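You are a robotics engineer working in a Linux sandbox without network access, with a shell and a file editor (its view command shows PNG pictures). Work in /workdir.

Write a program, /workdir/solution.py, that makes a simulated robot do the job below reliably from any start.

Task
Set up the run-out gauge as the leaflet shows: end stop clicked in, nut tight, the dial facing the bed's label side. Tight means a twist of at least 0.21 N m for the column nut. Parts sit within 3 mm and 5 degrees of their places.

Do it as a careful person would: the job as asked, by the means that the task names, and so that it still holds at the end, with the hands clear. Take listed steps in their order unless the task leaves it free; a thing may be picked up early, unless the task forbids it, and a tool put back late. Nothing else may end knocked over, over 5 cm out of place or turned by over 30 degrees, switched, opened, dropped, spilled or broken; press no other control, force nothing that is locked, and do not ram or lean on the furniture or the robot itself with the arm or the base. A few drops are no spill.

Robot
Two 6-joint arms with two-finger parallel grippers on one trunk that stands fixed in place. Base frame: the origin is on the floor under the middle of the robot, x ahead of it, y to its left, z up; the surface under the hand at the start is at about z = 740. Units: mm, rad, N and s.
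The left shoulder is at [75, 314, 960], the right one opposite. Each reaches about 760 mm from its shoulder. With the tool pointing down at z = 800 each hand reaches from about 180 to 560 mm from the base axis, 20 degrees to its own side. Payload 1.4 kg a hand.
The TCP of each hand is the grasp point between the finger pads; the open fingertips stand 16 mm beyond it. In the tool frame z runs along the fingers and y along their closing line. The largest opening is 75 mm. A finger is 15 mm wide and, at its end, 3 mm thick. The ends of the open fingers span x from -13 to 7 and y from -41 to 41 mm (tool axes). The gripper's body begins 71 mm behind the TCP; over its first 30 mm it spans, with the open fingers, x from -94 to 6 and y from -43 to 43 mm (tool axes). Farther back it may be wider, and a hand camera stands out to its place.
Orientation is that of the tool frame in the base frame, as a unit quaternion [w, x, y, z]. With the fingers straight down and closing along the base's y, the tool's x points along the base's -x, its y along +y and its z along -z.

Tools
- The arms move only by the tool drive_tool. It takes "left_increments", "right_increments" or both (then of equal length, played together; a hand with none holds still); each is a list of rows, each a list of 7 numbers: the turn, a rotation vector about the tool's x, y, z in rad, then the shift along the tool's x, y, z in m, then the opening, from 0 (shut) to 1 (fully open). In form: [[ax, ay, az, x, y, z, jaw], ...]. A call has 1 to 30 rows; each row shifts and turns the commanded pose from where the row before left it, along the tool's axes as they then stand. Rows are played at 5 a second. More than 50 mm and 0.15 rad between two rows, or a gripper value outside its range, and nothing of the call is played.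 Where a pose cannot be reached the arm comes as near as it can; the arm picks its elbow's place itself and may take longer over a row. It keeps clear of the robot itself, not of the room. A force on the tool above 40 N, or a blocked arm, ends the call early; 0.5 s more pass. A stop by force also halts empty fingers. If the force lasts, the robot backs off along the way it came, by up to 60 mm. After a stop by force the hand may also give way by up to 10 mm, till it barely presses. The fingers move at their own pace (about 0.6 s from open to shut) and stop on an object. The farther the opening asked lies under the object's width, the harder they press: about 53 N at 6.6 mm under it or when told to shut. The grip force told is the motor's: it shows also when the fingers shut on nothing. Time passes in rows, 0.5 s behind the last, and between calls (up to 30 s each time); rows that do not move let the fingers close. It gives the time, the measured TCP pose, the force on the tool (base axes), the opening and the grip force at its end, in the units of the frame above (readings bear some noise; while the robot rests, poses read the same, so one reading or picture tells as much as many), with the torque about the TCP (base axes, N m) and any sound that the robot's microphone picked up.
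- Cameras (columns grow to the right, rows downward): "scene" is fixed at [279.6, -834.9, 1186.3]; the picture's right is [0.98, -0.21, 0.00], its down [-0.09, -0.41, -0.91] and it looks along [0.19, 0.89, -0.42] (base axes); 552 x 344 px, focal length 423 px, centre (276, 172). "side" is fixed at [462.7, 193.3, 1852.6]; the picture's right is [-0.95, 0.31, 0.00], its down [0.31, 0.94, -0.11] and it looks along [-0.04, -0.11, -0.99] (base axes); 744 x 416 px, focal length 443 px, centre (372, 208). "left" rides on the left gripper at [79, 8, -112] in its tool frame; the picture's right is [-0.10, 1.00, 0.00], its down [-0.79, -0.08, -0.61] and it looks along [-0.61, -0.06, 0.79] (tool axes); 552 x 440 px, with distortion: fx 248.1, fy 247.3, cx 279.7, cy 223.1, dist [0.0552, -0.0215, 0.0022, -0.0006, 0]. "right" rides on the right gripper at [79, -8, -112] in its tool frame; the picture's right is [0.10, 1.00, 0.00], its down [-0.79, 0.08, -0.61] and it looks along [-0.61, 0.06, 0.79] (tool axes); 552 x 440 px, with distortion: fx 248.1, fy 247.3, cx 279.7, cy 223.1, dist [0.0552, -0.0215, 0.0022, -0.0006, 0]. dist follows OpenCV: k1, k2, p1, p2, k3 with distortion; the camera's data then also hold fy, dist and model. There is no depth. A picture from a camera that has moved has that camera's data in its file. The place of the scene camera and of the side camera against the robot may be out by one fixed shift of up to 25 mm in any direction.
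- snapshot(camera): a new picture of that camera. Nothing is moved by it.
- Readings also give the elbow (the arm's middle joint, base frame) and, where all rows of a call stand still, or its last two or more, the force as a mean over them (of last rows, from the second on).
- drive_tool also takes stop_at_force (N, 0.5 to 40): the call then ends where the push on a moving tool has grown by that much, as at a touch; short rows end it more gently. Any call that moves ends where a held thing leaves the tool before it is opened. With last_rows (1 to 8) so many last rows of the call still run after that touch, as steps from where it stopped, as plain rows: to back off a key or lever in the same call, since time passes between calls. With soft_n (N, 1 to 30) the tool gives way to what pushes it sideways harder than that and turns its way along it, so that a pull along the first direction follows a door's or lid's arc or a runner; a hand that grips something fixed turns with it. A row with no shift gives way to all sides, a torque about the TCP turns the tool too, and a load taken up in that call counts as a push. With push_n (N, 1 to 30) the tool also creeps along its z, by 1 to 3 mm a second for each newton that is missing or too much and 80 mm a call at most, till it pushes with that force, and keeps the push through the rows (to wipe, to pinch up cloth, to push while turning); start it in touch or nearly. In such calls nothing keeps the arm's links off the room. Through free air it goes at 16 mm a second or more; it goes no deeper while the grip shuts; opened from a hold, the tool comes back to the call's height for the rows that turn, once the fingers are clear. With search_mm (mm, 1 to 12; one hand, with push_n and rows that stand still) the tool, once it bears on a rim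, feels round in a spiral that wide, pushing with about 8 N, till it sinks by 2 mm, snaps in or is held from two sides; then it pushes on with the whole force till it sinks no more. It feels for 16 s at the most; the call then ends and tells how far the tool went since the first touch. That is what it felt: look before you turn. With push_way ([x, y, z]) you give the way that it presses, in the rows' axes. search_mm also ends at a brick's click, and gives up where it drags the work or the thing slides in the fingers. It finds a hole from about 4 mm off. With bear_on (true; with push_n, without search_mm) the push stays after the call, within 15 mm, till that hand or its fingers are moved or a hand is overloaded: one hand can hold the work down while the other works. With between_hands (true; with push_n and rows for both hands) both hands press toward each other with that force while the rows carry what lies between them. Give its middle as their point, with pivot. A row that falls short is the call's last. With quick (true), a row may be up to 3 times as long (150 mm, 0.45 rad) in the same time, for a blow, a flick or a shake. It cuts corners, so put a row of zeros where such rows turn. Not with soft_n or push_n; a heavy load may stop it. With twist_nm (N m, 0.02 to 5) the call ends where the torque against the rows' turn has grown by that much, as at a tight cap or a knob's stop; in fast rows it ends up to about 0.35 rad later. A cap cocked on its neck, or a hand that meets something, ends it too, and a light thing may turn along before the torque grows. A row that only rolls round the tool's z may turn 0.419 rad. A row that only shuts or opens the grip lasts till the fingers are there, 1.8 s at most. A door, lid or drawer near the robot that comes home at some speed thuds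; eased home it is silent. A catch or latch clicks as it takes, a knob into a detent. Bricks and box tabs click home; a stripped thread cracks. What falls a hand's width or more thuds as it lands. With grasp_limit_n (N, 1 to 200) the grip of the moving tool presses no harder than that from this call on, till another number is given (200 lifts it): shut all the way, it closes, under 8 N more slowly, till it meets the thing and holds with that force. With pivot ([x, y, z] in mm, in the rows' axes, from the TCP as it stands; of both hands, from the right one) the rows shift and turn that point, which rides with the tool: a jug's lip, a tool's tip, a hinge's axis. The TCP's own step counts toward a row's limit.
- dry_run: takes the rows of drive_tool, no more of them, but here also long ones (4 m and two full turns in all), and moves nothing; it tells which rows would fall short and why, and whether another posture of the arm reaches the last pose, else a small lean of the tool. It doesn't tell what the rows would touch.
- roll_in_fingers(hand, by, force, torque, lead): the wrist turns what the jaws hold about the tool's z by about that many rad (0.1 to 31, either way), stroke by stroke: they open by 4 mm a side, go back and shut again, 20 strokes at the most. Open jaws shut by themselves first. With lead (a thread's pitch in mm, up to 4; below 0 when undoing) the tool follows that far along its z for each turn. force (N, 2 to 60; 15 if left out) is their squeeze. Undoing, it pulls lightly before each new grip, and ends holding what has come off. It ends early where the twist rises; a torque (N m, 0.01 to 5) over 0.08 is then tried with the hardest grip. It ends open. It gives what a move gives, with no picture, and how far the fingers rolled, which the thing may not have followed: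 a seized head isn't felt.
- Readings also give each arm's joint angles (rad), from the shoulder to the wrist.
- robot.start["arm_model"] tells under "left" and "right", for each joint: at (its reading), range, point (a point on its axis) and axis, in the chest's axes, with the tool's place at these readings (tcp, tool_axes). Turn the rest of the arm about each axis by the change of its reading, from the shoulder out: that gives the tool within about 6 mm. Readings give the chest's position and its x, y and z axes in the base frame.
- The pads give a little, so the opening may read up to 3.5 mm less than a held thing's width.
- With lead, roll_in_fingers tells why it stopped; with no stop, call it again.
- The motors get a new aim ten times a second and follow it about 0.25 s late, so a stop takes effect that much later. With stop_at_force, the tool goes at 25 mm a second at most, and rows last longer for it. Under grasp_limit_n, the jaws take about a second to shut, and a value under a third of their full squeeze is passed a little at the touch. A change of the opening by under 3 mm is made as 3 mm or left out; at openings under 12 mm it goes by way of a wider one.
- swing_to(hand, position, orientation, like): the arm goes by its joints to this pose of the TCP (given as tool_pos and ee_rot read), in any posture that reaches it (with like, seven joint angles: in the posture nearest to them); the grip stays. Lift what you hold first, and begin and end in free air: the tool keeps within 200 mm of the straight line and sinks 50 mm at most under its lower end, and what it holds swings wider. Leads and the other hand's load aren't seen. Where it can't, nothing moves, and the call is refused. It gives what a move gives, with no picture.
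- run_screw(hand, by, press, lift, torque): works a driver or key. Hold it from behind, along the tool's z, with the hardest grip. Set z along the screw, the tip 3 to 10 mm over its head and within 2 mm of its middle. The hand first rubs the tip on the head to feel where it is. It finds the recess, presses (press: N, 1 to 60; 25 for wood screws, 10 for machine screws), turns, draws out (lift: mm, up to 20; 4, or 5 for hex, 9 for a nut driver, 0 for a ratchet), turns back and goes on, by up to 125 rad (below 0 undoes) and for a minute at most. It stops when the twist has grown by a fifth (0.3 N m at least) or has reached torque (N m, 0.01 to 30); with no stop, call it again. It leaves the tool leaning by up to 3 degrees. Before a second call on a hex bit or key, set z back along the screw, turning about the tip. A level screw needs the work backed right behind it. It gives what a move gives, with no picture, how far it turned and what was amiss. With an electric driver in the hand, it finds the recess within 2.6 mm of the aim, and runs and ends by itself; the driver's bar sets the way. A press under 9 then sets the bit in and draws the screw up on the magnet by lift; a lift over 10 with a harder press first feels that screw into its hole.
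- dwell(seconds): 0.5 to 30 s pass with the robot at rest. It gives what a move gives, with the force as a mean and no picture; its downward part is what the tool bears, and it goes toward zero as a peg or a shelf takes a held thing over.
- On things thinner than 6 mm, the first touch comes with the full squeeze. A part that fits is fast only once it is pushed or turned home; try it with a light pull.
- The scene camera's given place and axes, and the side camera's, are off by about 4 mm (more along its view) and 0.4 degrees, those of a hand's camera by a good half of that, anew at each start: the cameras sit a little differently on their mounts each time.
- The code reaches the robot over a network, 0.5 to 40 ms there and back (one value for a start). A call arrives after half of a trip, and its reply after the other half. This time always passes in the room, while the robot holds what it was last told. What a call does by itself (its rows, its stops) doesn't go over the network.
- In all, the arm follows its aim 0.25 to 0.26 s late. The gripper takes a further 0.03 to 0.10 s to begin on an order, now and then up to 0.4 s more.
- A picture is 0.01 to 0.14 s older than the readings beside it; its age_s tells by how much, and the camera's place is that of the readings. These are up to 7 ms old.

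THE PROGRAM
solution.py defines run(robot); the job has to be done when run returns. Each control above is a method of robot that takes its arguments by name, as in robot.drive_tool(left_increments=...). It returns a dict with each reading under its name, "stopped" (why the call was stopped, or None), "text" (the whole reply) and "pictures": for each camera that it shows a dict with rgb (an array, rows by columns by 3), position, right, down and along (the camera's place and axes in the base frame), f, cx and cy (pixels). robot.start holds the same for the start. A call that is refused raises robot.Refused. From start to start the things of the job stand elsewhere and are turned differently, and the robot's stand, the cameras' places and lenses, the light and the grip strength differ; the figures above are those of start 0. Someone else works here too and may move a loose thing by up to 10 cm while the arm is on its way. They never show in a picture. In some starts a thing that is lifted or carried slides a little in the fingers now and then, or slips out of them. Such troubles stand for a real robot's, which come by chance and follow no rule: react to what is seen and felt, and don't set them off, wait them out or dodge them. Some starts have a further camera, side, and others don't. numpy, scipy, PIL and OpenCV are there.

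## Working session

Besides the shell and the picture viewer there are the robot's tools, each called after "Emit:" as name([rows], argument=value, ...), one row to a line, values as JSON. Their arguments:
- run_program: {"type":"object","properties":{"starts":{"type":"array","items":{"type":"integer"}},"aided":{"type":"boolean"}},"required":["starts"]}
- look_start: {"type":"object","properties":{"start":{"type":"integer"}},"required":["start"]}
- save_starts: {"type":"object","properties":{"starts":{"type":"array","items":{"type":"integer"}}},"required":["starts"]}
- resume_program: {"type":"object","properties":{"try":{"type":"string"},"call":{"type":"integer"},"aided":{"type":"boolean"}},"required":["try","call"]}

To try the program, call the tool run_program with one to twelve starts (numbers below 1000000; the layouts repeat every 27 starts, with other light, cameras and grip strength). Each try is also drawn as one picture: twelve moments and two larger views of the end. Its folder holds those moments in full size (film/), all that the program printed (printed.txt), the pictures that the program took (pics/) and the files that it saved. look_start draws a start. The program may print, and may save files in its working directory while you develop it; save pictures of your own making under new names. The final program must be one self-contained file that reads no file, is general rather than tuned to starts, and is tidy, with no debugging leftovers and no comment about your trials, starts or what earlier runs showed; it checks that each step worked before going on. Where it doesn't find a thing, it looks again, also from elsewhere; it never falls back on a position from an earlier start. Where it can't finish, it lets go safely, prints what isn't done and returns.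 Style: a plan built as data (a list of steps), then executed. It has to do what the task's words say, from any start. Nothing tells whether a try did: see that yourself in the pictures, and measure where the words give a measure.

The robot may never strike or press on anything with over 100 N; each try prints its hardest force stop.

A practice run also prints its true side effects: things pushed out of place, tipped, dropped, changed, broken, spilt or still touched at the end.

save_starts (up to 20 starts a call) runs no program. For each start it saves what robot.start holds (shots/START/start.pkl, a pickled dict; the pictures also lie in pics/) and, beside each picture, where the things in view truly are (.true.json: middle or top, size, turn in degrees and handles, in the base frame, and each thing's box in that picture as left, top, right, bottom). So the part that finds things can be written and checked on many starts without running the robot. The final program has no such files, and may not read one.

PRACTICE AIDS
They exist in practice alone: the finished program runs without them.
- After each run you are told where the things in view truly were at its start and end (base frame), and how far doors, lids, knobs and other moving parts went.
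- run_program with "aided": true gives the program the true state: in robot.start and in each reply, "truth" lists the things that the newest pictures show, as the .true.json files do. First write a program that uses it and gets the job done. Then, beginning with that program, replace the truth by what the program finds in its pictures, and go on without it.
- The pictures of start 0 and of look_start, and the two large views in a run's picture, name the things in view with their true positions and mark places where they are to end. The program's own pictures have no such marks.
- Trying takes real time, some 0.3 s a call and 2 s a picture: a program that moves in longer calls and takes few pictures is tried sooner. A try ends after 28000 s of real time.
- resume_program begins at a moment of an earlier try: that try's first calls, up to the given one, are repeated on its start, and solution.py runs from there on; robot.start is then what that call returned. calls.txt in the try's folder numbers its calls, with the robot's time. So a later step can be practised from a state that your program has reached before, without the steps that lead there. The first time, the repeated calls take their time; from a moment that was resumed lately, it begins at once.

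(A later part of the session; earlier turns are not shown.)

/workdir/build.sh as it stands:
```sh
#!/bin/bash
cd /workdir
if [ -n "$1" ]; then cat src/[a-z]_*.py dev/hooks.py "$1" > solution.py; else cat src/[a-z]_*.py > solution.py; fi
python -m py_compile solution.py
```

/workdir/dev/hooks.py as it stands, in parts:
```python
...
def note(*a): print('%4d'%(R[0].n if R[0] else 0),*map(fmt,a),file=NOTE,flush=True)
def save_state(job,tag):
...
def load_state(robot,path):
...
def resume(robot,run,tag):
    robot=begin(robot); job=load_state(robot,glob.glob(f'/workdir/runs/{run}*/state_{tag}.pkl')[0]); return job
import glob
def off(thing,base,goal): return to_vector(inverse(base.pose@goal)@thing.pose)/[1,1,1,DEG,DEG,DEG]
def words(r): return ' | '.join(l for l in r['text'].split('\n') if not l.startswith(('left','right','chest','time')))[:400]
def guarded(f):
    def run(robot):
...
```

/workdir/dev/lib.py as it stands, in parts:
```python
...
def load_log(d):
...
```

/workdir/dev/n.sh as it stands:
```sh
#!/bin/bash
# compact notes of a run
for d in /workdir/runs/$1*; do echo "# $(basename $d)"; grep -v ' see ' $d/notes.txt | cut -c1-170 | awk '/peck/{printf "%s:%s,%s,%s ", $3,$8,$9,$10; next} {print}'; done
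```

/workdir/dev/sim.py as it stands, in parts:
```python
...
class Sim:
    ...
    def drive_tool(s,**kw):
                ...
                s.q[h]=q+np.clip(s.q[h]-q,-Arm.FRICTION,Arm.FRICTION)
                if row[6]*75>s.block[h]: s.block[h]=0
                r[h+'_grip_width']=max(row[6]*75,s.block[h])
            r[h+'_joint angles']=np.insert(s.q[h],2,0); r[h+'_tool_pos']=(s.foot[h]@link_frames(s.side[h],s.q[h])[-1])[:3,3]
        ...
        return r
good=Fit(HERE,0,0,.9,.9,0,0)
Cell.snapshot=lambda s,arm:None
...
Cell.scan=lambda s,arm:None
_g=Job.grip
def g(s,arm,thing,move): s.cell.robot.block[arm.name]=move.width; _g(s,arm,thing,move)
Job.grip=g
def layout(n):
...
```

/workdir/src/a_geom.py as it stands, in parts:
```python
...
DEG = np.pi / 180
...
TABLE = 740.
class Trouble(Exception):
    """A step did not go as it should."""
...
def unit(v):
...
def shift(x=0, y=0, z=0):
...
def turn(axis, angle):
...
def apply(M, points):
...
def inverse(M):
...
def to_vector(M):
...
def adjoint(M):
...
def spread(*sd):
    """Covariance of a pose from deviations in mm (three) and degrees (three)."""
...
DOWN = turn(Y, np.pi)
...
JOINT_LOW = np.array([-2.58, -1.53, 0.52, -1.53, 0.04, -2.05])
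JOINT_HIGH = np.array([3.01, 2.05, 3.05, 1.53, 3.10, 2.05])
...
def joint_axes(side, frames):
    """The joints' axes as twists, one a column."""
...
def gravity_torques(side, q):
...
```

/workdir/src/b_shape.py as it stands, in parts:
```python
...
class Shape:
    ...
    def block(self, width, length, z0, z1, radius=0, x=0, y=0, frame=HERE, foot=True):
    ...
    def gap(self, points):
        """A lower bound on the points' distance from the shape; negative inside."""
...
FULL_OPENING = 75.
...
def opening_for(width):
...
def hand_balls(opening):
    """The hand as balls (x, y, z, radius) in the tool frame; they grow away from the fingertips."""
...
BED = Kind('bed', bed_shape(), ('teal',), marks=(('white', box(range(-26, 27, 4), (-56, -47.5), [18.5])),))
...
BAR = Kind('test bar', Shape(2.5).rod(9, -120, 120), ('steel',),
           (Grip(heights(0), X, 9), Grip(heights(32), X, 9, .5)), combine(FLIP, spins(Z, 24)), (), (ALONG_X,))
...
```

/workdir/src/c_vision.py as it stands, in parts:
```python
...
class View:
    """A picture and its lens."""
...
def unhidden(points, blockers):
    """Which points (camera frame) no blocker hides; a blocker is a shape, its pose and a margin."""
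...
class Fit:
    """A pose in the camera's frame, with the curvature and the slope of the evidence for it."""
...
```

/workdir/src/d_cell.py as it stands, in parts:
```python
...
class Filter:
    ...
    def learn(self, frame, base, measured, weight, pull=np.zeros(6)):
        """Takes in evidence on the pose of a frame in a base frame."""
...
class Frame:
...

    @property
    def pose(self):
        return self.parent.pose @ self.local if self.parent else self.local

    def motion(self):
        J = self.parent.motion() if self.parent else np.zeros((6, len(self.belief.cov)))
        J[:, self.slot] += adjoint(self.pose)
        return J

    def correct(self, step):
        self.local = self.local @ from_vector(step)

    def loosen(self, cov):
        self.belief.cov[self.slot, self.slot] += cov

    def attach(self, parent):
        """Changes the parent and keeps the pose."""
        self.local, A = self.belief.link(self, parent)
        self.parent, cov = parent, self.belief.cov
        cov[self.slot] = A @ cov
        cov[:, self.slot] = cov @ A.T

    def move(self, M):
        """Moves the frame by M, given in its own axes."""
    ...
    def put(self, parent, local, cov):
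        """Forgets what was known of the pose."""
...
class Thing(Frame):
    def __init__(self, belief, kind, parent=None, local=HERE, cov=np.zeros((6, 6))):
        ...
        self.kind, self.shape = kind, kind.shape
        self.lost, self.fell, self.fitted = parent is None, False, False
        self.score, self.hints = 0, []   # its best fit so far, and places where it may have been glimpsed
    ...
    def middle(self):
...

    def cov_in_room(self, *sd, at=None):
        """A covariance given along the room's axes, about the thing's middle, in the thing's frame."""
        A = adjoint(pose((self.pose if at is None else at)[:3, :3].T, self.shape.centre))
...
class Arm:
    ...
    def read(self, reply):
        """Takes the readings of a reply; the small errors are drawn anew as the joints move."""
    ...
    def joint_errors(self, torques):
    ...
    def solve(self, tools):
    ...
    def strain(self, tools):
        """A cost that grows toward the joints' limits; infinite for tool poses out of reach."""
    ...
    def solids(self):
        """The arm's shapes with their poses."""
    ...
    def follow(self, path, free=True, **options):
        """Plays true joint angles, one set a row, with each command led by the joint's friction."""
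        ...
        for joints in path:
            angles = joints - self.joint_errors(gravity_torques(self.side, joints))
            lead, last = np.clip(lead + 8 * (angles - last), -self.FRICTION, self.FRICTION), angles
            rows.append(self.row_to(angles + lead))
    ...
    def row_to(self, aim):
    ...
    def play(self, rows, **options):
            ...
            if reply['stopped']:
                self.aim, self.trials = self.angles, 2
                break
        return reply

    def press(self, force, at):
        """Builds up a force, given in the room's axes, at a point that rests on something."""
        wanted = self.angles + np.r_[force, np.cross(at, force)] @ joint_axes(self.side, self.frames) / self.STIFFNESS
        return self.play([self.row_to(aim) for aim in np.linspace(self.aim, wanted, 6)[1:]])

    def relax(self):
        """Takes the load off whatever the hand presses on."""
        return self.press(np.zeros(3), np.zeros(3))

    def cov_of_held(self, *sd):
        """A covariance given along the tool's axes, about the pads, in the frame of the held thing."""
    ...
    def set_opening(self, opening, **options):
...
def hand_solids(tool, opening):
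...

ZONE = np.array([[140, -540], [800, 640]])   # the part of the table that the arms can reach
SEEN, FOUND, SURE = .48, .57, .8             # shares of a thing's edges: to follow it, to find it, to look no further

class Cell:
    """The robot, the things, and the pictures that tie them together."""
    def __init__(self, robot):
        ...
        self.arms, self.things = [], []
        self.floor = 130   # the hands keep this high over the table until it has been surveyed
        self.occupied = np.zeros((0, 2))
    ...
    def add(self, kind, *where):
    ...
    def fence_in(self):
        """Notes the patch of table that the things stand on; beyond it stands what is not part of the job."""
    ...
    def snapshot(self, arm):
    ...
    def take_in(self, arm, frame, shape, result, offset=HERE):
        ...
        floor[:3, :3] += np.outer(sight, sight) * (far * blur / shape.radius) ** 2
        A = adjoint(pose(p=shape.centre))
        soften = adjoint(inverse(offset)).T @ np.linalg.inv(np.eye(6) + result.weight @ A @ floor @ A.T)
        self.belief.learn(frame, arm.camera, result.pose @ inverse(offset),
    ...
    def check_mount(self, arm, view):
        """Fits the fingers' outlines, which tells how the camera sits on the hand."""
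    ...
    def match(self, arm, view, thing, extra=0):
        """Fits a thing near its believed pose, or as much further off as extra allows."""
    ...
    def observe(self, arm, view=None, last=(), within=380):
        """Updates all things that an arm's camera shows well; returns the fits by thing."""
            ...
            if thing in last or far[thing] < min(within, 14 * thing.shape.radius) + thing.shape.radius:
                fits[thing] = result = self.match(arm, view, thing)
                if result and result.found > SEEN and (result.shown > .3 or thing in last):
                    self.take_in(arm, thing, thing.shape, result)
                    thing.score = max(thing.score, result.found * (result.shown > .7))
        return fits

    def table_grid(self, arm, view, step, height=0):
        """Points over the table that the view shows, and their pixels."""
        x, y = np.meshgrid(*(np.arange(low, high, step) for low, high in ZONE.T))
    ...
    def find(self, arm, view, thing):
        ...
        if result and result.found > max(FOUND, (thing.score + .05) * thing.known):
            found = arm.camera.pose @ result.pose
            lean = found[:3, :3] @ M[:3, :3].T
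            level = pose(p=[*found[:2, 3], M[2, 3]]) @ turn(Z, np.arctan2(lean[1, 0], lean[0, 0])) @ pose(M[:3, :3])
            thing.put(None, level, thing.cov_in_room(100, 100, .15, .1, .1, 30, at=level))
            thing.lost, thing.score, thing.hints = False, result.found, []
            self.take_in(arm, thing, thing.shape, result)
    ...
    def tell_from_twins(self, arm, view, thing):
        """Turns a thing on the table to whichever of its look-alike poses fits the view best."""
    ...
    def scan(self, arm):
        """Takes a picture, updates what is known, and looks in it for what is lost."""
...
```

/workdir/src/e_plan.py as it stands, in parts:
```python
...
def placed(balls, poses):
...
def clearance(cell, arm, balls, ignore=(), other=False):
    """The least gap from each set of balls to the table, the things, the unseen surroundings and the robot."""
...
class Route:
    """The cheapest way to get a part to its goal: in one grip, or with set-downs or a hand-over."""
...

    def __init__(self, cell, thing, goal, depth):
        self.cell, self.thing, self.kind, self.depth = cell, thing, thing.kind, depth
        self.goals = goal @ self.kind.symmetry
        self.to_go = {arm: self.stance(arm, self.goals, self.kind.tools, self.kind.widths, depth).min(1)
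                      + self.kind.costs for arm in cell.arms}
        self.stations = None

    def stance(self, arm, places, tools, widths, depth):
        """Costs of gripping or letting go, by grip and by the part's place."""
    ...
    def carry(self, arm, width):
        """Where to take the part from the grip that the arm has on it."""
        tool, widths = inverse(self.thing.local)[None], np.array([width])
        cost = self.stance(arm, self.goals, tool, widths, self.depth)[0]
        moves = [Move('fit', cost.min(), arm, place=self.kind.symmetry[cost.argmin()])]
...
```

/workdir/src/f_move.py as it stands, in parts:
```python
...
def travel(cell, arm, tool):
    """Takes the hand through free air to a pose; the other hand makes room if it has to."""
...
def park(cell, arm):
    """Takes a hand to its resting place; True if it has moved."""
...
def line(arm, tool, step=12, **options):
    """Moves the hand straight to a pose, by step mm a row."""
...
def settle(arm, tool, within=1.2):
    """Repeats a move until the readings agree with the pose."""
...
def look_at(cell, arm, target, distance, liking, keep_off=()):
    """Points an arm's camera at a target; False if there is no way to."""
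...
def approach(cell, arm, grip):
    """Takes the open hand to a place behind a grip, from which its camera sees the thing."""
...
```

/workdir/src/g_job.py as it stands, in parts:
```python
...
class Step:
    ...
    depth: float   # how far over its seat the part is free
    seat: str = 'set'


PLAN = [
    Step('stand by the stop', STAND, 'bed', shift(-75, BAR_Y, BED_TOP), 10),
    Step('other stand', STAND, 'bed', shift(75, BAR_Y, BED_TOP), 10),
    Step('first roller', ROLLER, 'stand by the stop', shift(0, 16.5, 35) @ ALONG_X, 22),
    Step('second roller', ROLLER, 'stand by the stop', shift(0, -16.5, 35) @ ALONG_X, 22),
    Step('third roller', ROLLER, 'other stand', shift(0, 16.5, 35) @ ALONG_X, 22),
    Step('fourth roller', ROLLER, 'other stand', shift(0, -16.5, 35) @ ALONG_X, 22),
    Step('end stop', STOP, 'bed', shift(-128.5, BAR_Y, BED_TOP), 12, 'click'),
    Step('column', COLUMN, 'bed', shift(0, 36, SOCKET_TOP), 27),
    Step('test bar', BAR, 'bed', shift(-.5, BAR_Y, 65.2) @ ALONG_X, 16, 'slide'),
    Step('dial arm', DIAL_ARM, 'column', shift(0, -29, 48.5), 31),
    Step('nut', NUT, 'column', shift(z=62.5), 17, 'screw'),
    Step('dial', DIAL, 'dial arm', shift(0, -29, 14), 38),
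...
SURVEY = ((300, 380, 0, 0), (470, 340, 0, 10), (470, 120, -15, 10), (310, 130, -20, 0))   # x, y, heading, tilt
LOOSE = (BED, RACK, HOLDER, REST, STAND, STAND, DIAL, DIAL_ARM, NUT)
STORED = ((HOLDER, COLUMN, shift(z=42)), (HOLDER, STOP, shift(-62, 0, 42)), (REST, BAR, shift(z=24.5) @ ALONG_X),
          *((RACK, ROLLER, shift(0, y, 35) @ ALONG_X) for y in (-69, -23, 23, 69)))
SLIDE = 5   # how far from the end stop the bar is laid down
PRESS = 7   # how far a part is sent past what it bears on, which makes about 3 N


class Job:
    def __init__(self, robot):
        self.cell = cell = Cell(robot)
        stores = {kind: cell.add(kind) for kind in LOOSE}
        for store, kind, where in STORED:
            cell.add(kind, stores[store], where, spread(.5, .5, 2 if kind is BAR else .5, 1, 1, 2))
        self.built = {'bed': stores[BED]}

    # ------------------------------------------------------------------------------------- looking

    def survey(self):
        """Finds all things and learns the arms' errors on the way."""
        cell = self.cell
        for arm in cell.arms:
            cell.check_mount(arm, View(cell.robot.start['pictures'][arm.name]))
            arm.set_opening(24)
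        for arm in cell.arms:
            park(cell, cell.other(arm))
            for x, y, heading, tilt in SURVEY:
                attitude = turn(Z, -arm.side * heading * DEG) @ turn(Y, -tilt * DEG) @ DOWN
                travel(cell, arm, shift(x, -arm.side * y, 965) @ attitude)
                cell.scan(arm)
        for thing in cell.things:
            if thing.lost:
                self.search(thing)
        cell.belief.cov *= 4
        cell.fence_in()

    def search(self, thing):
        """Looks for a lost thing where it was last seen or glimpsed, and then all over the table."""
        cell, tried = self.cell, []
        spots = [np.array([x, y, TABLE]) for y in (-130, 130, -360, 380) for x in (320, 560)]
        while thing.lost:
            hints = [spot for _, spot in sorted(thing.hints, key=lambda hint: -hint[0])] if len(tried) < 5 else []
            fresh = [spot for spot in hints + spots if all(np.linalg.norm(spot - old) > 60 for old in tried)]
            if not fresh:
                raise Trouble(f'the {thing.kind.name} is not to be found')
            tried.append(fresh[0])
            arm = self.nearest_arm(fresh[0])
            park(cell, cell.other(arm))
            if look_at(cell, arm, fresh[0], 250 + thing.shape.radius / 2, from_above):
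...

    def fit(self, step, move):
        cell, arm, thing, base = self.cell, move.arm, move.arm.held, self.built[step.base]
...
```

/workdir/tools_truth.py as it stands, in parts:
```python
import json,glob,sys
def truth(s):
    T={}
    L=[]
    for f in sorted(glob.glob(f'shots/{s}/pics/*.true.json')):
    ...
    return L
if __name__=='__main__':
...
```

```bash
cd /workdir && dev/n.sh 022
```

```text
# 022_start3
   0 pick column nut left cost 2.12 tilt 10 w 28.00 at [308.0 -114.2 747.3]
  18 held, off plan [-2.0 -0.0 1.0 -0.2 1.6 -0.0] opening 27.00
  26 hover [2.2 -0.2 18.2 0.2 -0.9 0.2]
  27 14 [0.7 -0.7 13.3 -0.1 -0.1 -0.0] [8.5 -3.1 0.5] stops so far: 1
  28 8 [0.4 -0.4 7.0 -0.0 -0.0 0.0] [1.8 -0.8 1.8] stops so far: 1
  29 2 [0.7 -0.2 6.4 -0.0 0.2 -0.0] [1.5 0.2 3.2] stops so far: 1
  32 looked [0.4 -0.5 7.4 0.0 0.4 -0.1]
  32 range [-120.0 -110.0 -100.0 -90.0 -80.0 -70.0 -60.0 -50.0 -40.0 -30.0 -20.0 -10.0 0.0 10.0 20.0 30.0 40.0 50.0 60.0 70.0 80.0 90.0 100.0]
  33 turned 120 [-1.7 -3.2 7.0 -0.4 0.8 -119.6] [6.7 -3.1 0.0] [0.07, 0.09, 0.11] stops so far: 1
  36 looked [0.1 -0.4 7.0 1.1 1.1 -119.5]
  42 turned 340 [-0.2 -0.5 5.9 0.0 0.9 20.4] [2.5 -0.5 0.9] [-0.07, -0.06, 0.05] stops so far: 1
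  45 looked [-0.8 -0.7 6.1 1.0 -1.2 20.4]
  51 turned 560 [1.0 -0.3 4.6 2.1 0.3 160.5] [-3.6 1.6 1.1] [-0.08, -0.09, 0.06] stops so far: 1
  54 looked [-0.5 -0.5 5.4 -0.3 -1.6 160.4]
  60 turned 780 [-0.6 -1.1 4.8 -0.3 1.3 -59.5] [5.0 -3.7 0.6] [0.09, 0.06, 0.04] stops so far: 1
  63 looked [0.1 -0.7 4.6 2.0 0.6 -59.5]
  69 turned 1000 [-0.9 0.5 3.3 0.5 1.1 80.3] [-5.0 2.2 -0.4] [-0.03, -0.03, 0.07] stops so far: 1
  72 looked [0.0 -1.2 4.1 1.1 -1.3 80.4]
  78 turned 1220 [-0.0 0.4 2.9 -1.0 -0.2 -139.7] [-5.0 2.8 -0.2] [-0.01, 0.0, 0.09] stops so far: 1
  81 looked [-0.7 -1.0 3.2 0.4 1.1 -139.7]
  87 turned 1440 [-0.4 -1.0 2.6 -0.0 -0.3 0.3] [3.6 -2.0 -0.3] [-0.07, -0.05, 0.11] stops so far: 1
  90 looked [-1.2 -1.0 2.4 1.0 -1.3 0.0]
  96 turned 1660 [0.1 -0.9 1.3 1.2 -0.3 139.9] [-6.2 2.2 0.5] [-0.08, 0.05, -0.03] stops so far: 1
  99 looked [-0.4 -0.7 1.7 -0.3 -2.3 139.9]
 105 turned 1880 [-1.0 -1.5 1.1 -1.0 0.4 -79.9] [1.7 -0.5 -0.6] [-0.01, 0.01, 0.08] stops so far: 1
 108 looked [-0.9 -0.5 0.9 2.4 -0.0 -80.3]
 114 turned 2100 [-1.7 -1.5 0.7 1.1 1.2 59.7] [2.2 -2.4 1.4] [-0.01, -0.01, 0.09] stops so far: 1
 117 looked [-0.7 -0.7 0.2 1.4 -2.1 59.7]
 122 turned 2320 [-0.7 -1.6 0.5 0.5 -1.6 -15.1] [0.8 -0.7 1.0] [-0.03, -0.03, 0.0] stops so far: 1 | stopped in row 12 (left hand): the torque grew by the amount asked; t
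 125 looked [0.6 -0.1 -0.1 0.2 -0.2 -15.3]
 125 == state n call 481 real 614s
```

```bash
cd /workdir && python - <<'E'
import sys; sys.argv=['x']; exec(open('/workdir/dev/lib.py').read())
L=load_log('022')
print(L[122][2]['text']); print(L[122][2]['stopped']); print(len(L[122][1]['left_increments']), L[122][1]['left_increments'][5])
print([round(l[2]['time'],1) for l in L[105:124] if 'time' in l[2]])
E
cat runs/022*/calls.txt | tail -5
```

```text
time: 731.6
left_tool_pos: [479.7, 86.5, 869.5]
left_ee_rot: [0.058, -0.062, 0.996, -0.018]
left_contact_force: [0.8, -0.7, 1.0]
left_torque: [-0.03, -0.03, 0.0]
left_grip_width: 27.0
left_finger_force: 56.8
left_joint angles: [0.429, 0.902, 0.0, 0.951, 1.169, 1.593, 0.553]
left_elbow: [267.0, 204.8, 1124.0]
right_tool_pos: [407.2, -27.0, 925.8]
right_ee_rot: [0.263, -0.064, 0.871, 0.41]
right_contact_force: [0.6, 0.4, -0.2]
right_torque: [0.03, 0.02, -0.02]
right_grip_width: 34.5
right_finger_force: 0.0
right_joint angles: [0.426, 0.222, 0.0, 2.164, -0.157, 1.031, 0.55]
right_elbow: [131.0, -268.0, 1218.1]
left joints allow a turn about the tool's z of: [2.618, -1.396]
chest position: [0.1, 0.2, 960.1]
chest axes: [[1.0, 0.0, 0.0], [0.0, 1.0, 0.0], [0.0, 0.0, 1.0]]
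stops so far: 1
stopped in row 12 (left hand): the torque grew by the amount asked; the commanded pose is now the measured one
stopped in row 12 (left hand): the torque grew by the amount asked; the commanded pose is now the measured one
30 [0.017553927084456727, 0.0016075896272927598, 0.11936888447965817, 0.000201612303507261, 0.000313190372849931, -2.1272277075979672e-05, 0.0]
[697.3, 698.8, 700.5, 707.1, 708.0, 709.2, 715.7, 716.7, 718.2, 719.8, 726.4, 727.3, 728.5, 731.6, 733.2]
477 728.5 s drive_tool
478 731.6 s drive_tool
479 733.2 s drive_tool
480 733.2 s snapshot
481 733.5 s snapshot
```

```bash
cd /workdir
python - <<'E'
p='src/d_cell.py'; s=open(p).read()
s=s.replace("""                self.aim, self.trials = self.angles, 2
                break
        return reply
""","""                self.aim = self.angles
                break
        if self.held and (self.opening < self.width - 5 or 'left' in str(reply['stopped']).split(':')[-1]):
            self.held.lose(fell=True)
            name, self.held = self.held.kind.name, None
            raise Trouble(f'the {name} has slipped out of the fingers')
        return reply
""".replace(" or 'left' in str(reply['stopped']).split(':')[-1]","").replace("(self.opening < self.width - 5)","self.opening < self.width - 5"))
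s=s.replace("""    def press(self, force, at):
        \"\"\"Builds up a force, given in the room's axes, at a point that rests on something.\"\"\"
        wanted = self.angles + np.r_[force, np.cross(at, force)] @ joint_axes(self.side, self.frames) / self.STIFFNESS
        return self.play([self.row_to(aim) for aim in np.linspace(self.aim, wanted, 6)[1:]])

    def relax(self):
        \"\"\"Takes the load off whatever the hand presses on.\"\"\"
        return self.press(np.zeros(3), np.zeros(3))
""","""    def press(self, force=0, twist=0):
        \"\"\"Bears down on the held part with a force (N) and a clockwise twist (N m); with neither it relaxes.\"\"\"
        at = self.held.pose[:3, 3] if self.held else self.pose[:3, 3]
        load = -np.r_[force * Z, np.cross(at, force * Z) + 1000 * twist * Z]
        wanted = self.angles + load @ joint_axes(self.side, self.frames) / self.STIFFNESS
        rows = [self.row_to(aim) for aim in np.linspace(self.aim, wanted, 4)[1:]]
        return self.play(rows + [np.zeros(6)] * 2 * bool(force or twist))
""")
s=s.replace("""    def cov_in_room(self, *sd, at=None):
""","""    @property
    def root(self):
        return self.parent.root if isinstance(self.parent, Thing) else self

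    def lose(self, fell=False):
        self.hints = [(9, np.r_[self.middle[:2], TABLE])]
        self.put(None, self.pose, 0)
        self.lost, self.fell, self.fitted, self.score = True, self.fell or fell, False, 0

    def lay(self, near, rest):
        \"\"\"Sets the thing level on the table near a pose, the same way up as rest.\"\"\"
        lean = near[:3, :3] @ rest[:3, :3].T
        level = pose(p=[*near[:2, 3], rest[2, 3]]) @ turn(Z, np.arctan2(lean[1, 0], lean[0, 0])) @ pose(rest[:3, :3])
        self.put(None, level, self.cov_in_room(0, 0, .15, .1, .1, 0, at=level))

    def slack(self):
        \"\"\"The covariance of a small mishap: a slide in the fingers, a nudge, or a part that is not home.\"\"\"
        if isinstance(self.parent, Arm):
            return self.parent.cov_of_held(4, .1, 4, .5, 10, .5)
        return self.cov_in_room(2, 2, 4, 4, 4, 5) if self.parent else self.cov_in_room(7, 7, 0, 0, 0, 6)

    def cov_in_room(self, *sd, at=None):
""")
s=s.replace("""            found = arm.camera.pose @ result.pose
            lean = found[:3, :3] @ M[:3, :3].T
            level = pose(p=[*found[:2, 3], M[2, 3]]) @ turn(Z, np.arctan2(lean[1, 0], lean[0, 0])) @ pose(M[:3, :3])
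            thing.put(None, level, thing.cov_in_room(100, 100, .15, .1, .1, 30, at=level))
""","""            thing.lay(arm.camera.pose @ result.pose, M)
            thing.loosen(thing.cov_in_room(100, 100, 0, 0, 0, 30))
""")
s=s.replace("""        A = adjoint(pose(p=shape.centre))
        soften""","""        if shape is BAR.shape:   # the width of a thin, shiny rod says little about how far its ends are
            dip = np.r_[0, 0, 0, np.cross(sight, Z) / 4]
            floor += np.outer(dip, dip) + np.pad(np.outer(sight, sight), (0, 3)) * (far / 8) ** 2
        A = adjoint(pose(p=shape.centre))
        soften""")
s=s.replace("""                fits[thing] = result = self.match(arm, view, thing)
                if result and""","""                result = self.match(arm, view, thing)
                if result and thing in last and thing.free and result.found < SURE:
                    wider = self.match(arm, view, thing, thing.slack())
                    if wider and wider.found > max(result.found + .1, FOUND) and wider.shown > .7 * result.shown:
                        thing.loosen(thing.slack())
                        result = wider
                fits[thing] = result
                if result and""")
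s=s.replace("""    @property
    def root(self):""","""    @property
    def free(self):
        return not (self.fitted or self.stored)

    @property
    def root(self):""")
s=s.replace("self.lost, self.fell, self.fitted = parent is None, False, False","self.lost, self.stored, self.fell, self.fitted = parent is None, parent is not None, False, False")
s=s.replace("self.lost, self.fell, self.fitted, self.score = True, self.fell or fell, False, 0","self.lost, self.fell, self.fitted, self.stored, self.score = True, self.fell or fell, False, False, 0")
s=s.replace("""SEEN, FOUND, SURE = .48, .57, .8             # shares of a thing's edges: to follow it, to find it, to look no further""",
"""GONE, SEEN, FOUND, SURE = .33, .48, .57, .8   # shares of a thing's edges that a picture bears out""").replace("[800, 640]])   #","[800, 640]])    #")
open(p,'w').write(s)

p='src/e_plan.py'; s=open(p).read()
s=s.replace("""    def __init__(self, cell, thing, goal, depth):
        self.cell, self.thing, self.kind, self.depth = cell, thing, thing.kind, depth
        self.goals = goal @ self.kind.symmetry
        self.to_go = {arm: self.stance(arm, self.goals, self.kind.tools, self.kind.widths, depth).min(1)
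                      + self.kind.costs for arm in cell.arms}
        self.stations = None
""","""    def __init__(self, cell, thing, goal, depth, turned):
        self.cell, self.thing, self.kind, self.depth, self.turned = cell, thing, thing.kind, depth, turned
        self.goals = goal @ self.kind.symmetry
        self.to_go = {arm: self.fitting(arm, self.kind.tools, self.kind.widths).min(1) + self.kind.costs
                      for arm in cell.arms}
        self.stations = None

    def fitting(self, arm, tools, widths):
        \"\"\"Costs of fitting the part, by grip and by goal; one that is to be turned needs room for strokes.\"\"\"
        cost = self.stance(arm, self.goals, tools, widths, self.depth)
        return cost + self.turned * .6 / np.maximum(np.isfinite(cost).mean(1, keepdims=True) - .08, .01)
""")
s=s.replace("cost = self.stance(arm, self.goals, tool, widths, self.depth)[0]","cost = self.fitting(arm, tool, widths)[0]")
open(p,'w').write(s)

p='src/g_job.py'; s=open(p).read()
a=s.index('class Job:')
s=s[:a]+'''class Job:
    def __init__(self, robot):
        self.cell = cell = Cell(robot)
        stores = {kind: cell.add(kind) for kind in LOOSE}
        for store, kind, where in STORED:
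            cell.add(kind, stores[store], where, spread(.5, .5, 2 if kind is BAR else .5, 1, 1, 2))
        self.built = {'bed': stores[BED]}

    # ------------------------------------------------------------------------------------- looking

    def survey(self):
        """Finds all things and learns the arms' errors on the way."""
        cell = self.cell
        for arm in cell.arms:
            cell.check_mount(arm, View(cell.robot.start['pictures'][arm.name]))
            arm.set_opening(24)
        for arm in cell.arms:
            park(cell, cell.other(arm))
            for x, y, heading, tilt in SURVEY:
                attitude = turn(Z, -arm.side * heading * DEG) @ turn(Y, -tilt * DEG) @ DOWN
                travel(cell, arm, shift(x, -arm.side * y, 965) @ attitude)
                cell.scan(arm)
        self.find_lost()
        cell.belief.cov *= 4

    def find_lost(self):
        for thing in self.cell.things:
            if thing.lost:
                self.cell.floor = HIGH
                self.search(thing)
        self.cell.fence_in()

    def search(self, thing):
        """Looks for a lost thing where it was last seen or glimpsed, and then all over the table."""
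        cell, tried = self.cell, []
        spots = [np.array([x, y, TABLE]) for y in (-130, 130, -360, 380) for x in (320, 560)]
        while thing.lost:
            hints = [spot for _, spot in sorted(thing.hints, key=lambda hint: -hint[0])] if len(tried) < 5 else []
            fresh = [spot for spot in hints + spots if all(np.linalg.norm(spot - old) > 60 for old in tried)]
            if not fresh:
                raise Trouble(f'the {thing.kind.name} is not to be found')
            tried.append(fresh[0])
            arm = self.nearest_arm(fresh[0])
            park(cell, cell.other(arm))
            if look_at(cell, arm, fresh[0], 250 + thing.shape.radius / 2, from_above):
                cell.scan(arm)

    def nearest_arm(self, point):
        return min((arm for arm in self.cell.arms if not arm.held), key=lambda arm: np.linalg.norm(point - arm.foot[:3, 3]))

    def inspect(self, thing):
        """Has a close look at a loose thing."""
        cell, arm = self.cell, self.nearest_arm(thing.middle)
        park(cell, cell.other(arm))
        if look_at(cell, arm, thing.middle, 190 + thing.shape.radius / 2, from_above):
            cell.tell_from_twins(arm, self.sight(arm, thing), thing)

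    def sight(self, arm, thing, least=SEEN):
        """Makes sure that a thing is where it is believed to be."""
        view = self.cell.snapshot(arm)
        result = self.cell.observe(arm, view, [thing])[thing]
        if result and result.found < least:
            if not isinstance(thing.parent, Arm):
                (thing.root if thing.stored else thing).lose(fell=thing.free and thing.parent is not None)
            raise Trouble(f'the {thing.kind.name} is not where it was')
        return view

    def look(self, eyes, *things):
        return [self.cell.observe(eye, last=things) for eye in eyes]

    def watch(self, arm, target, solids):
        """Sends the other hand to look at a target from the side; returns the arms whose cameras show it."""
        cell, other = self.cell, self.cell.other(arm)
        own = unit(target - arm.camera.pose[:3, 3])
        blockers = [(shape, pose(p=-target) @ M, 3) for shape, M in arm.solids() + solids]
        blockers += [(t.shape, pose(p=-target) @ t.pose, 0) for t in cell.things
                     if t.known and t.shape.gap(apply(inverse(t.pose), target[None]))[0] > 12]

        def liking(sights):
            hidden = ~unhidden(-200 * sights, blockers)
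            return 2.5 * (sights @ own) ** 2 + 4 * (sights[:, 2] + .55) ** 2 + 10 * hidden

        return [arm, other] if look_at(cell, other, target, 175, liking, solids) else [arm]

    # ------------------------------------------------------------------------------------ handling

    def take(self, thing, move):
        """Steers the open hand on to a thing by sight and grips it."""
        cell, arm = self.cell, move.arm
        arm.set_opening(opening_for(move.width))
        approach(cell, arm, thing.pose @ move.tool)
        if thing.root.parent is None:
            thing.root.loosen(thing.root.cov_in_room(.7, .7, 0, 0, 0, .5))
        cell.check_mount(arm, self.sight(arm, thing))
        for back, within in ((30, 2.5), (14, 2.5), (0, 1.5)):
            settle(arm, thing.pose @ move.tool @ shift(z=-back), within)
            self.sight(arm, thing, GONE)
        settle(arm, thing.pose @ move.tool, 1.5)
        arm.set_opening(0)
        if not move.width - 5 < arm.opening < move.width + 2.5:
            shut = arm.opening
            self.back_off(arm, move.width)
            raise Trouble(f'the fingers shut to {shut:.0f} mm on the {thing.kind.name}')
        self.hold(arm, thing, move.tool, move.width)

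    def hold(self, arm, thing, tool, width):
        """Notes that the fingers have shut on a thing, which centres it between them."""
        if thing.stored:
            thing.root.loosen(thing.root.cov_in_room(2, 2, 0, 0, 0, 1))
        thing.attach(arm)
        arm.held, arm.width, thing.fitted, thing.stored = thing, width, False, False
        thing.loosen(arm.cov_of_held(.5, 1.5, .5, 3, 1.5, 3))
        self.cell.belief.learn(thing, arm, inverse(tool), np.linalg.inv(arm.cov_of_held(30, .4, 30, 1.5, 60, 1.5)))

    def check_hold(self, arm):
        """Sees how the thing now sits in the fingers."""
        arm.held.loosen(arm.cov_of_held(1, .1, 1, .3, 3, .3))
        self.look([arm], arm.held)

    def back_off(self, arm, width, by=35):
        arm.held = None
        arm.set_opening(opening_for(width))
        line(arm, arm.pose @ shift(z=-by), 8)

    def let_go(self, arm, base):
        """Leaves the held thing on a base (None for the table)."""
        thing = arm.held
        arm.press()
        thing.attach(base)
        thing.loosen(thing.cov_in_room(.7, .7, 1, 1.5, 1.5, 1.5))
        self.back_off(arm, arm.width)

    def pick(self, thing, move, lift):
        """Grips a thing and lifts it straight up."""
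        park(self.cell, self.cell.other(move.arm))
        self.take(thing, move)
        line(move.arm, shift(z=lift) @ move.arm.pose, 6, free=False)
        self.check_hold(move.arm)

    def set_down(self, move):
        cell, arm, thing = self.cell, move.arm, move.arm.held
        park(cell, cell.other(arm))
        travel(cell, arm, shift(z=24) @ move.place @ inverse(thing.local))
        self.check_hold(arm)
        line(arm, shift(z=7) @ move.place @ inverse(thing.local), 6)
        line(arm, shift(z=-PRESS) @ move.place @ inverse(thing.local), 3, free=False)
        self.let_go(arm, None)
        thing.lay(thing.pose, move.place)
        thing.loosen(thing.cov_in_room(2.5, 2.5, 0, 0, 0, 3))
        thing.fell = True
        self.sight(arm, thing)

    def hand_over(self, giver, move):
        cell, thing = self.cell, giver.held
        park(cell, move.arm)
        travel(cell, giver, move.place @ inverse(thing.local))
        self.check_hold(giver)
        self.take(thing, move)
        self.back_off(giver, giver.width, 70)
        self.check_hold(move.arm)

    def fetch(self, step):
        """Gets the step's part into a hand, in a grip that can fit it; returns that move."""
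        cell = self.cell
        thing = min((t for t in cell.things if t.kind is step.kind and not t.fitted),
                    key=lambda t: (t.parent is None or t.stored, t.stored, t.middle[0]))
        if thing.parent is None and len(step.kind.twins):
            self.inspect(thing)
        for _ in range(6):
            route = Route(cell, thing, self.built[step.base].pose @ step.goal, step.depth, step.seat == 'screw')
            if not isinstance(thing.parent, Arm):
                move = route.pick()
                if not np.isfinite(move.cost):
                    raise Trouble(f'no hand can grip the {thing.kind.name}')
                self.pick(thing, move, step.depth + 15 if thing.parent else 25)
            move = route.carry(thing.parent, thing.parent.width)
            note('carry', move.what, move.cost)
            if not np.isfinite(move.cost):
                break
            if move.what == 'fit':
                return move
            if move.what == 'set down':
                self.set_down(move)
            else:
                self.hand_over(thing.parent, move)
        raise Trouble(f'the {thing.kind.name} cannot be brought to its place')

    # ------------------------------------------------------------------------------------- fitting

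    def seat(self, step, move):
        """Where the part is lowered to."""
        return self.built[step.base].pose @ pose(p=step.start) @ step.goal @ move.place

    def hover(self, step, move):
        """Brings the held part over its seat; returns the arms whose cameras show it."""
        cell, arm, thing, base = self.cell, move.arm, move.arm.held, self.built[step.base]

        def tool(height):
            return shift(z=height) @ self.seat(step, move) @ inverse(thing.local)

        park(cell, cell.other(arm))
        travel(cell, arm, tool(step.depth + 14))
        self.check_hold(arm)
        room = hand_solids(tool(0), FULL_OPENING) + hand_solids(tool(0) @ shift(z=-40), FULL_OPENING)
        eyes = self.watch(arm, self.seat(step, move)[:3, 3] + 8 * Z, room)
        self.look(eyes, base, thing)
        line(arm, tool(step.depth + 4), 5)
        self.look(eyes, base, thing)
        return eyes

    def insert(self, step, move, eyes):
        """Lowers the held part; where it bears on a rim, it is lifted and tried anew in a widening pattern."""
        arm, thing, misses, centre = move.arm, move.arm.held, 0, np.zeros(3)
        phase = np.arange(10) * np.pi / 3
        while True:
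            seat = self.seat(step, move)
            axis, height = pose(p=seat[:3, 3]), thing.pose[2, 3] - seat[2, 3]
            if height < 1.2 + .3 * min(misses, 3):
                return
            if misses > 20:
                line(arm, shift(z=step.depth + 12 - height) @ arm.pose, 5, free=False)
                raise Trouble(f'the {thing.kind.name} does not go in')
            aim = centre + .55 * np.sqrt(misses) * turn(Z, 2.4 * misses)[:3, 0]
            heights = height + (np.r_[2, 2, np.linspace(1, -PRESS, 8)] if misses else np.linspace(-2, -PRESS, 10))
            circle = shift(.7 * np.cos(phase + misses), .7 * np.sin(phase + misses), heights)
            twist = turn(Z, DEG * min(.3 * misses, 1.5) * np.sin(1.3 * phase + 2 * misses))
            path = pose(p=aim) @ axis @ circle @ twist @ inverse(axis) @ seat @ inverse(thing.local)
            arm.follow(arm.solve(path), free=False)
            miss = thing.pose[:3, 3] - seat[:3, 3]
            note('  peck', misses, 'aim', aim[:2], 'miss', miss)
            if miss[2] < min(height - 3, step.depth - 3):
                misses, centre = 0, (centre + miss * [1, 1, 0]) / 2
            else:
                misses += 1
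                if misses % 7 == 0:
                    thing.loosen(arm.cov_of_held(.5, .3, .5, .5, 2, .5))
                    self.look(eyes, self.built[step.base], thing)

    def set(self, step, move):
        """A part that merely sits in its place needs nothing more."""

    def click(self, step, move):
        """Presses the part harder and harder till its catch is heard."""
        for force in (7, 10, 13, 16, 19, 22, 25):
            reply = move.arm.press(force)
            note(force, reply[f'{move.arm.name}_contact_force'], words(reply))
            if reply.get('heard'):
                return
        raise Trouble(f'the {step.kind.name} does not click in')

    def slide(self, step, move):
        """Slides the part along the bed till it has met the end stop."""
        arm, base = move.arm, self.built[step.base]
        line(arm, base.pose @ shift(x=-9) @ step.goal @ move.place @ inverse(arm.held.local), 2, free=False)

    def screw(self, step, move):
        """Runs the nut down in strokes about its axis, and tightens it."""
        cell, arm, nut, column = self.cell, move.arm, move.arm.held, self.built[step.base]
        lean = np.linalg.norm(inverse(nut.local)[:3, :3] @ Z @ nut.kind.tools[:, :3, 2].T + np.zeros(1), axis=0)

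    def fit(self, step, move):
        cell, arm, thing, base = self.cell, move.arm, move.arm.held, self.built[step.base]
        eyes = self.hover(step, move)
        note('hover', off(thing, base, step.goal @ move.place))
        self.insert(step, move, eyes)
        getattr(self, step.seat)(step, move)
        self.let_go(arm, base)
        self.look(eyes, base, thing)
        note('released', off(thing, base, step.goal @ move.place))
        thing.move(inverse(move.place))
        thing.fitted, self.built[step.name] = True, thing
        cell.belief.learn(thing, base, step.goal, np.linalg.inv(spread(.3, .3, .4, .4, .4, 1)))

    def do(self, step):
        self.fit(step, self.fetch(step))
'''
a=s.index("        lean = np.linalg.norm(inverse(nut.local)"); b=s.index("    def fit(self")
s=s[:a]+'''        start, height = inverse(column.pose) @ self.seat(step, move) @ inverse(nut.local), step.start[2]
        angles = np.arange(-180, 181, 5) * DEG

        def tools(angle):
            return column.pose @ shift(z=height - step.start[2]) @ turn(Z, angle) @ start

        balls = placed(hand_balls(opening_for(arm.width)), shift(z=-height) @ tools(angles))
        blocked = ~np.isfinite(arm.strain(tools(angles))) | (clearance(cell, arm, balls, other=True) < 1.5)
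        low = angles[blocked & (angles < 0)].max(initial=-np.pi) + 5 * DEG
        high = angles[blocked & (angles > 0)].min(initial=np.pi) - 5 * DEG
        note('strokes', low / DEG, high / DEG)
        at, turned = 0, 0
        while turned < 12 * 2 * np.pi and high - low > 15 * DEG:
            if at < low + 5 * DEG:
                nut.attach(column)
                arm.held = None
                arm.set_opening(arm.width + 11)
                arm.follow(arm.solve(tools(np.linspace(at, high, int((high - at) / .13) + 2)[1:])))
                arm.set_opening(0)
                self.hold(arm, nut, inverse(nut.pose) @ arm.pose, arm.width)
                at = high
            before, pace = nut.pose, .13 if height > 1.3 else .07
            stroke = shift(z=-2) @ tools(np.linspace(at, low, int((at - low) / pace) + 2)[1:])
            stopped = arm.follow(arm.solve(stroke), free=False, twist_nm=.25)['stopped']
            for _ in range(8) if stopped else ():
                twist = arm.press(twist=TWIST)[f'{arm.name}_torque'][2]
                note('twist', twist, off(nut, column, step.goal))
                if twist > .8 * TWIST:
                    return
            R = nut.pose[:3, :3] @ before[:3, :3].T
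            gone = (np.arctan2(R[0, 1], R[0, 0]) + .3) % (2 * np.pi) - .3
            at, turned, height = at - gone, turned + max(gone, .3), max(height - PITCH * gone / (2 * np.pi), 0)
            note('turned', turned / DEG, height, off(nut, column, step.goal)[:3], stopped)
        raise Trouble('the nut does not come tight')

'''+s[b:]
s=s.replace("""    seat: str = 'set'
""","""    seat: str = 'set'
    start: tuple = (0, 0, 0)   # from its goal to where it is lowered to, in the base's axes
""")
s=s.replace("12, 'click'),","12, 'click', (0, 0, 1)),").replace("16, 'slide'),","16, 'slide', (9, 0, 0)),").replace("shift(z=62.5), 17, 'screw'),","shift(z=62.5), 10, 'screw', (0, 0, 7.4)),")
s=s.replace("SLIDE = 5   # how far from the end stop the bar is laid down\n","PITCH, TWIST = 1.25, .48   # of the nut's thread; the twist (N m) leaves a margin for the joints' friction\n")
open(p,'w').write(s)
p='src/d_cell.py'; s=open(p).read()
s=s.replace("self.floor = 130   # the hands keep this high over the table until it has been surveyed","self.floor = HIGH")
s=s.replace("GONE, SEEN,","HIGH = 130                                    # the hands keep this high over the table while a thing is lost\nGONE, SEEN,")
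open(p,'w').write(s)
p='dev/hooks.py'; s=open(p).read()
s=s.replace("job=load_state(robot,glob.glob(f'/workdir/runs/{run}*/state_{tag}.pkl')[0]); return job","""job=load_state(robot,glob.glob(f'/workdir/runs/{run}*/state_{tag}.pkl')[0])
    for t in job.cell.things:
        if not hasattr(t,'stored'): t.stored=isinstance(t.parent,Thing) and not t.fitted
    return job""")
s=s.replace("if not l.startswith(('left','right','chest','time'))","if not l.startswith(('left','right','chest','time','stops so'))")
open(p,'w').write(s)
E
cat > dev/r5.py <<'E'
_screw=Job.screw
def screw(self,step,move):
    _screw(self,step,move); arm=move.arm; nut=arm.held; col=self.built[step.base]
    for tw in (0,.2,.4,.6,.8,1.,0):
        r=arm.press(twist=tw); note('test',tw,str(r[arm.name+'_torque']),r[arm.name+'_contact_force'],off(nut,col,step.goal),words(r))
Job.screw=screw
@guarded
def run(robot):
    job=resume(robot,'021',10)
    for i,step in list(enumerate(PLAN))[10:]:
        job.do(step); save_state(job,i+1)
E
./build.sh dev/r5.py; sed -i 's/^_g=Job.grip$//; s/^def g(s,arm,thing,move).*$/_t=Job.take\ndef t(s,thing,move):\n    r=s.cell.robot; o=move.arm.set_opening\n    def so(w):\n        if w==0: r.block[move.arm.name]=move.width\n        return o(w)\n    move.arm.set_opening=so; _t(s,thing,move)/; s/^Job.grip=g$/Job.take=t/' dev/sim.py; python - <<'E'
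p='/workdir/dev/sim.py'; s=open(p).read()
s=s.replace("good=Fit(","def off(thing,base,goal): return to_vector(inverse(base.pose@goal)@thing.pose)/[1,1,1,DEG,DEG,DEG]\ndef words(r): return ''\ngood=Fit(")
s=s.replace("        s.t+=.5\n","        s.t+=.5; r['heard']='snap'\n        for h in s.side: r[h+'_torque']=[0,0,.5]; r[h+'_contact_force']=[0,0,0]\n        if 'twist_nm' in kw:\n            s.turn=getattr(s,'turn',0)+sum(np.linalg.norm(row[:3]) for h in s.side for row in kw.get(h+'_increments',()))\n            if s.turn>39: r['stopped']='torque'\n")
open(p,'w').write(s)
E
OMP_NUM_THREADS=1 python dev/sim.py 3 -v | tail -42
```

```text
carry fit 0.5524847871120049
hover [-0.09 -0.09 14.05 -0.    0.01  0.  ]
  peck 0 aim [0. 0.] miss [-0.68  0.03  7.31]
  peck 1 aim [-0.41  0.37] miss [-0.88 -0.15  0.36]
released [ 0.01 -0.89  0.36 -0.01  0.01  0.3 ]
carry fit 0.6920545648481339
hover [-0.06 -0.06 14.04 -0.    0.    0.  ]
  peck 0 aim [0. 0.] miss [-0.63 -0.11  7.63]
  peck 1 aim [-0.41  0.37] miss [-0.92 -0.17  0.68]
released [ 0.02 -0.94  0.68 -0.02  0.    0.2 ]
3 first roller: the fingers shut to 27 mm on the roller ['fetch', 'pick', 't', 'take'] calls 53 robot 100s real 2s
```

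```bash
cd /workdir && sed -i 's/move.arm.set_opening=so; _t(s,thing,move)/move.arm.set_opening=so; _t(s,thing,move); del move.arm.set_opening; r.w=move.width/' dev/sim.py && python - <<'E'
p='/workdir/dev/sim.py'; s=open(p).read()
s=s.replace("if row[6]*75>s.block[h]: s.block[h]=0","if row[6]*75>s.block[h]: s.block[h]=0\n                if row[6]==0 and not s.block[h]: s.block[h]=s.w")
open(p,'w').write(s)
E
OMP_NUM_THREADS=1 python dev/sim.py 3 -v | tail -32;  OMP_NUM_THREADS=1 python dev/sim.py $(seq 0 26)
```

```text
released [-0.97 -1.26  0.62  0.02 -0.02  0.04]
carry fit 2.504500655271217
hover [-0.04 -0.02 21.49 -0.01  0.01  0.  ]
  peck 0 aim [0. 0.] miss [-0.58  0.3   7.11]
  peck 1 aim [-0.41  0.37] miss [-0.61  0.17  0.17]
strokes -120.00000000000001 50.0
turned 120.07131321157125 6.983085718015378 [-1.34  0.74  5.41] None
turned 289.33455988695675 6.395366111503622 [ 1.43 -0.25  3.45] None
turned 458.59776768746616 5.807646639974076 [-1.47  0.21  1.49] None
turned 627.8609671746267 5.219927197310324 [ 1.45  0.28 -0.49] None
turned 797.12415173724 4.632207806467917 [-1.41 -0.35 -2.44] None
turned 966.3873287207 4.044488441942015 [ 1.29  0.81 -4.4 ] None
turned 1135.6504988679442 3.4567691011529718 [-1.15 -0.83 -6.35] None
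turned 1304.91366267232 2.869049782387778 [ 0.94  1.23 -8.31] None
turned 1474.176820586793 2.281330484073636 [ -0.73  -1.18 -10.26] None
turned 1643.439973031889 1.6936112047503864 [  0.46   1.5  -12.21] None
turned 1812.7031203980112 1.1058919430624612 [ -0.21  -1.36 -14.16] None
turned 1981.9662695228865 0.5181726752677558 [ -0.12   1.52 -16.17] None
turned 2151.229415379843 0 [  0.37  -1.27 -18.14] None
twist 0.5 [  2.78   2.15 -19.58   0.09  -0.56  98.18]
released [  -3.48   -0.47  -19.58   -0.58    0.06 -111.81]
carry fit 4.251168285751519
hover [-0.69 -0.27 43.06  0.07  0.09  0.04]
  peck 0 aim [0. 0.] miss [-0.75  0.17 36.61]
  peck 1 aim [-0.41  0.37] miss [-0.57 -0.42 30.2 ]
  peck 0 aim [-0.29 -0.21] miss [-1.02  0.14 23.71]
  peck 0 aim [-0.65 -0.03] miss [-1.35  0.13 17.24]
  peck 0 aim [-1.    0.05] miss [-1.74  0.22 10.75]
  peck 0 aim [-1.37  0.13] miss [-1.98  0.16  4.23]
  peck 0 aim [-1.68  0.15] miss [-2.25  0.12 -2.32]
released [-0.13 -2.25 -2.32  0.05 -0.02 -0.05]
3 ok calls 286 robot 636s real 12s
0 ok calls 351 robot 716s real 14s
1 dial: no free way for the left hand ['fetch', 'hand_over', 't', 'take', 'approach', 'travel'] calls 297 robot 631s real 14s
2 column: no free way for the right hand ['fetch', 'pick', 't', 'take', 'approach', 'travel'] calls 150 robot 297s real 6s
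3 ok calls 286 robot 636s real 13s
4 ok calls 322 robot 693s real 14s
5 ok calls 318 robot 719s real 18s
6 nut: no hand can grip the column nut ['fetch'] calls 203 robot 398s real 8s
7 ok calls 313 robot 671s real 8s
8 ok calls 336 robot 678s real 12s
9 dial: no hand can grip the dial ['fetch'] calls 362 robot 683s real 14s
10 dial arm: no hand can grip the dial arm ['fetch'] calls 173 robot 343s real 7s
11 ok calls 338 robot 686s real 13s
12 ok calls 325 robot 712s real 11s
13 dial arm: no hand can grip the dial arm ['fetch'] calls 175 robot 355s real 7s
14 ok calls 338 robot 712s real 15s
15 dial arm: no hand can grip the dial arm ['fetch'] calls 174 robot 347s real 7s
16 ok calls 308 robot 665s real 9s
17 dial arm: no hand can grip the dial arm ['fetch'] calls 172 robot 343s real 7s
18 dial arm: no hand can grip the dial arm ['fetch'] calls 173 robot 348s real 7s
19 ok calls 301 robot 659s real 16s
20 ok calls 333 robot 689s real 9sTraceback (most recent call last):
  File "/workdir/dev/sim.py", line 73, in <module>
    for step in PLAN: bad=step.name; job.do(step)
                                     ~~~~~~^^^^^^
  File "/workdir/src/g_job.py", line 346, in do
    self.fit(step, self.fetch(step))
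    ~~~~~~~~^^^^^^^^^^^^^^^^^^^^^^^^
  File "/workdir/src/g_job.py", line 338, in fit
    self.let_go(arm, base)
    ~~~~~~~~~~~^^^^^^^^^^^
  File "/workdir/src/g_job.py", line 169, in let_go
    self.back_off(arm, arm.width)
    ~~~~~~~~~~~~~^^^^^^^^^^^^^^^^
  File "/workdir/src/g_job.py", line 161, in back_off
    line(arm, arm.pose @ shift(z=-by), 8)
    ~~~~^^^^^^^^^^^^^^^^^^^^^^^^^^^^^^^^^
  File "/workdir/src/f_move.py", line 33, in line
    return arm.follow(arm.solve(between(arm.pose, tool, int(max(distance, 260 * angle) / step) + 1)), **options)
           ~~~~~~~~~~^^^^^^^^^^^^^^^^^^^^^^^^^^^^^^^^^^^^^^^^^^^^^^^^^^^^^^^^^^^^^^^^^^^^^^^^^^^^^^^^^^^^^^^^^^^
  File "/workdir/src/d_cell.py", line 211, in follow
    reply = self.play(rows, **options)
  File "/workdir/src/d_cell.py", line 224, in play
    reply = self.cell.robot.drive_tool(**{f'{self.name}_increments': chunk}, **options)
  File "/workdir/dev/sim.py", line 18, in drive_tool
    assert apart(link_frames(s.side[h],q)[-1],s.cmd[h])[0]<1 and (q>JOINT_LOW-.05).all() and (q<JOINT_HIGH+.05).all(),q
           ^^^^^^^^^^^^^^^^^^^^^^^^^^^^^^^^^^^^^^^^^^^^^^^^^^^^^^^^^^^^^^^^^^^^^^^^^^^^^^^^^^^^^^^^^^^^^^^^^^^^^^^^^^
AssertionError: [ 0.16  1.07  0.56  1.59  0.93 -1.72]
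```

```bash
cd /workdir && python - <<'E'
p='src/g_job.py'; s=open(p).read()
s=s.replace("""                nut.attach(column)
                arm.held = None
                arm.set_opening(arm.width + 11)""","""                arm.set_opening(arm.width + 11)""")
s=s.replace("""                self.hold(arm, nut, inverse(nut.pose) @ arm.pose, arm.width)
""","")
s=s.replace("""                if twist > .8 * TWIST:
                    return""","""                if twist > .8 * TWIST:
                    return nut.loosen(nut.cov_in_room(1.5, 1.5, 2, 2, 2, 0))""")
open(p,'w').write(s)
p='src/d_cell.py'; s=open(p).read()
s=s.replace("""            angles = joints - self.joint_errors(gravity_torques(self.side, joints))
""","""            angles = np.clip(joints - self.joint_errors(gravity_torques(self.side, joints)), JOINT_LOW, JOINT_HIGH)
""")
open(p,'w').write(s)
E
./build.sh dev/r5.py
```

```text
(no output)
```

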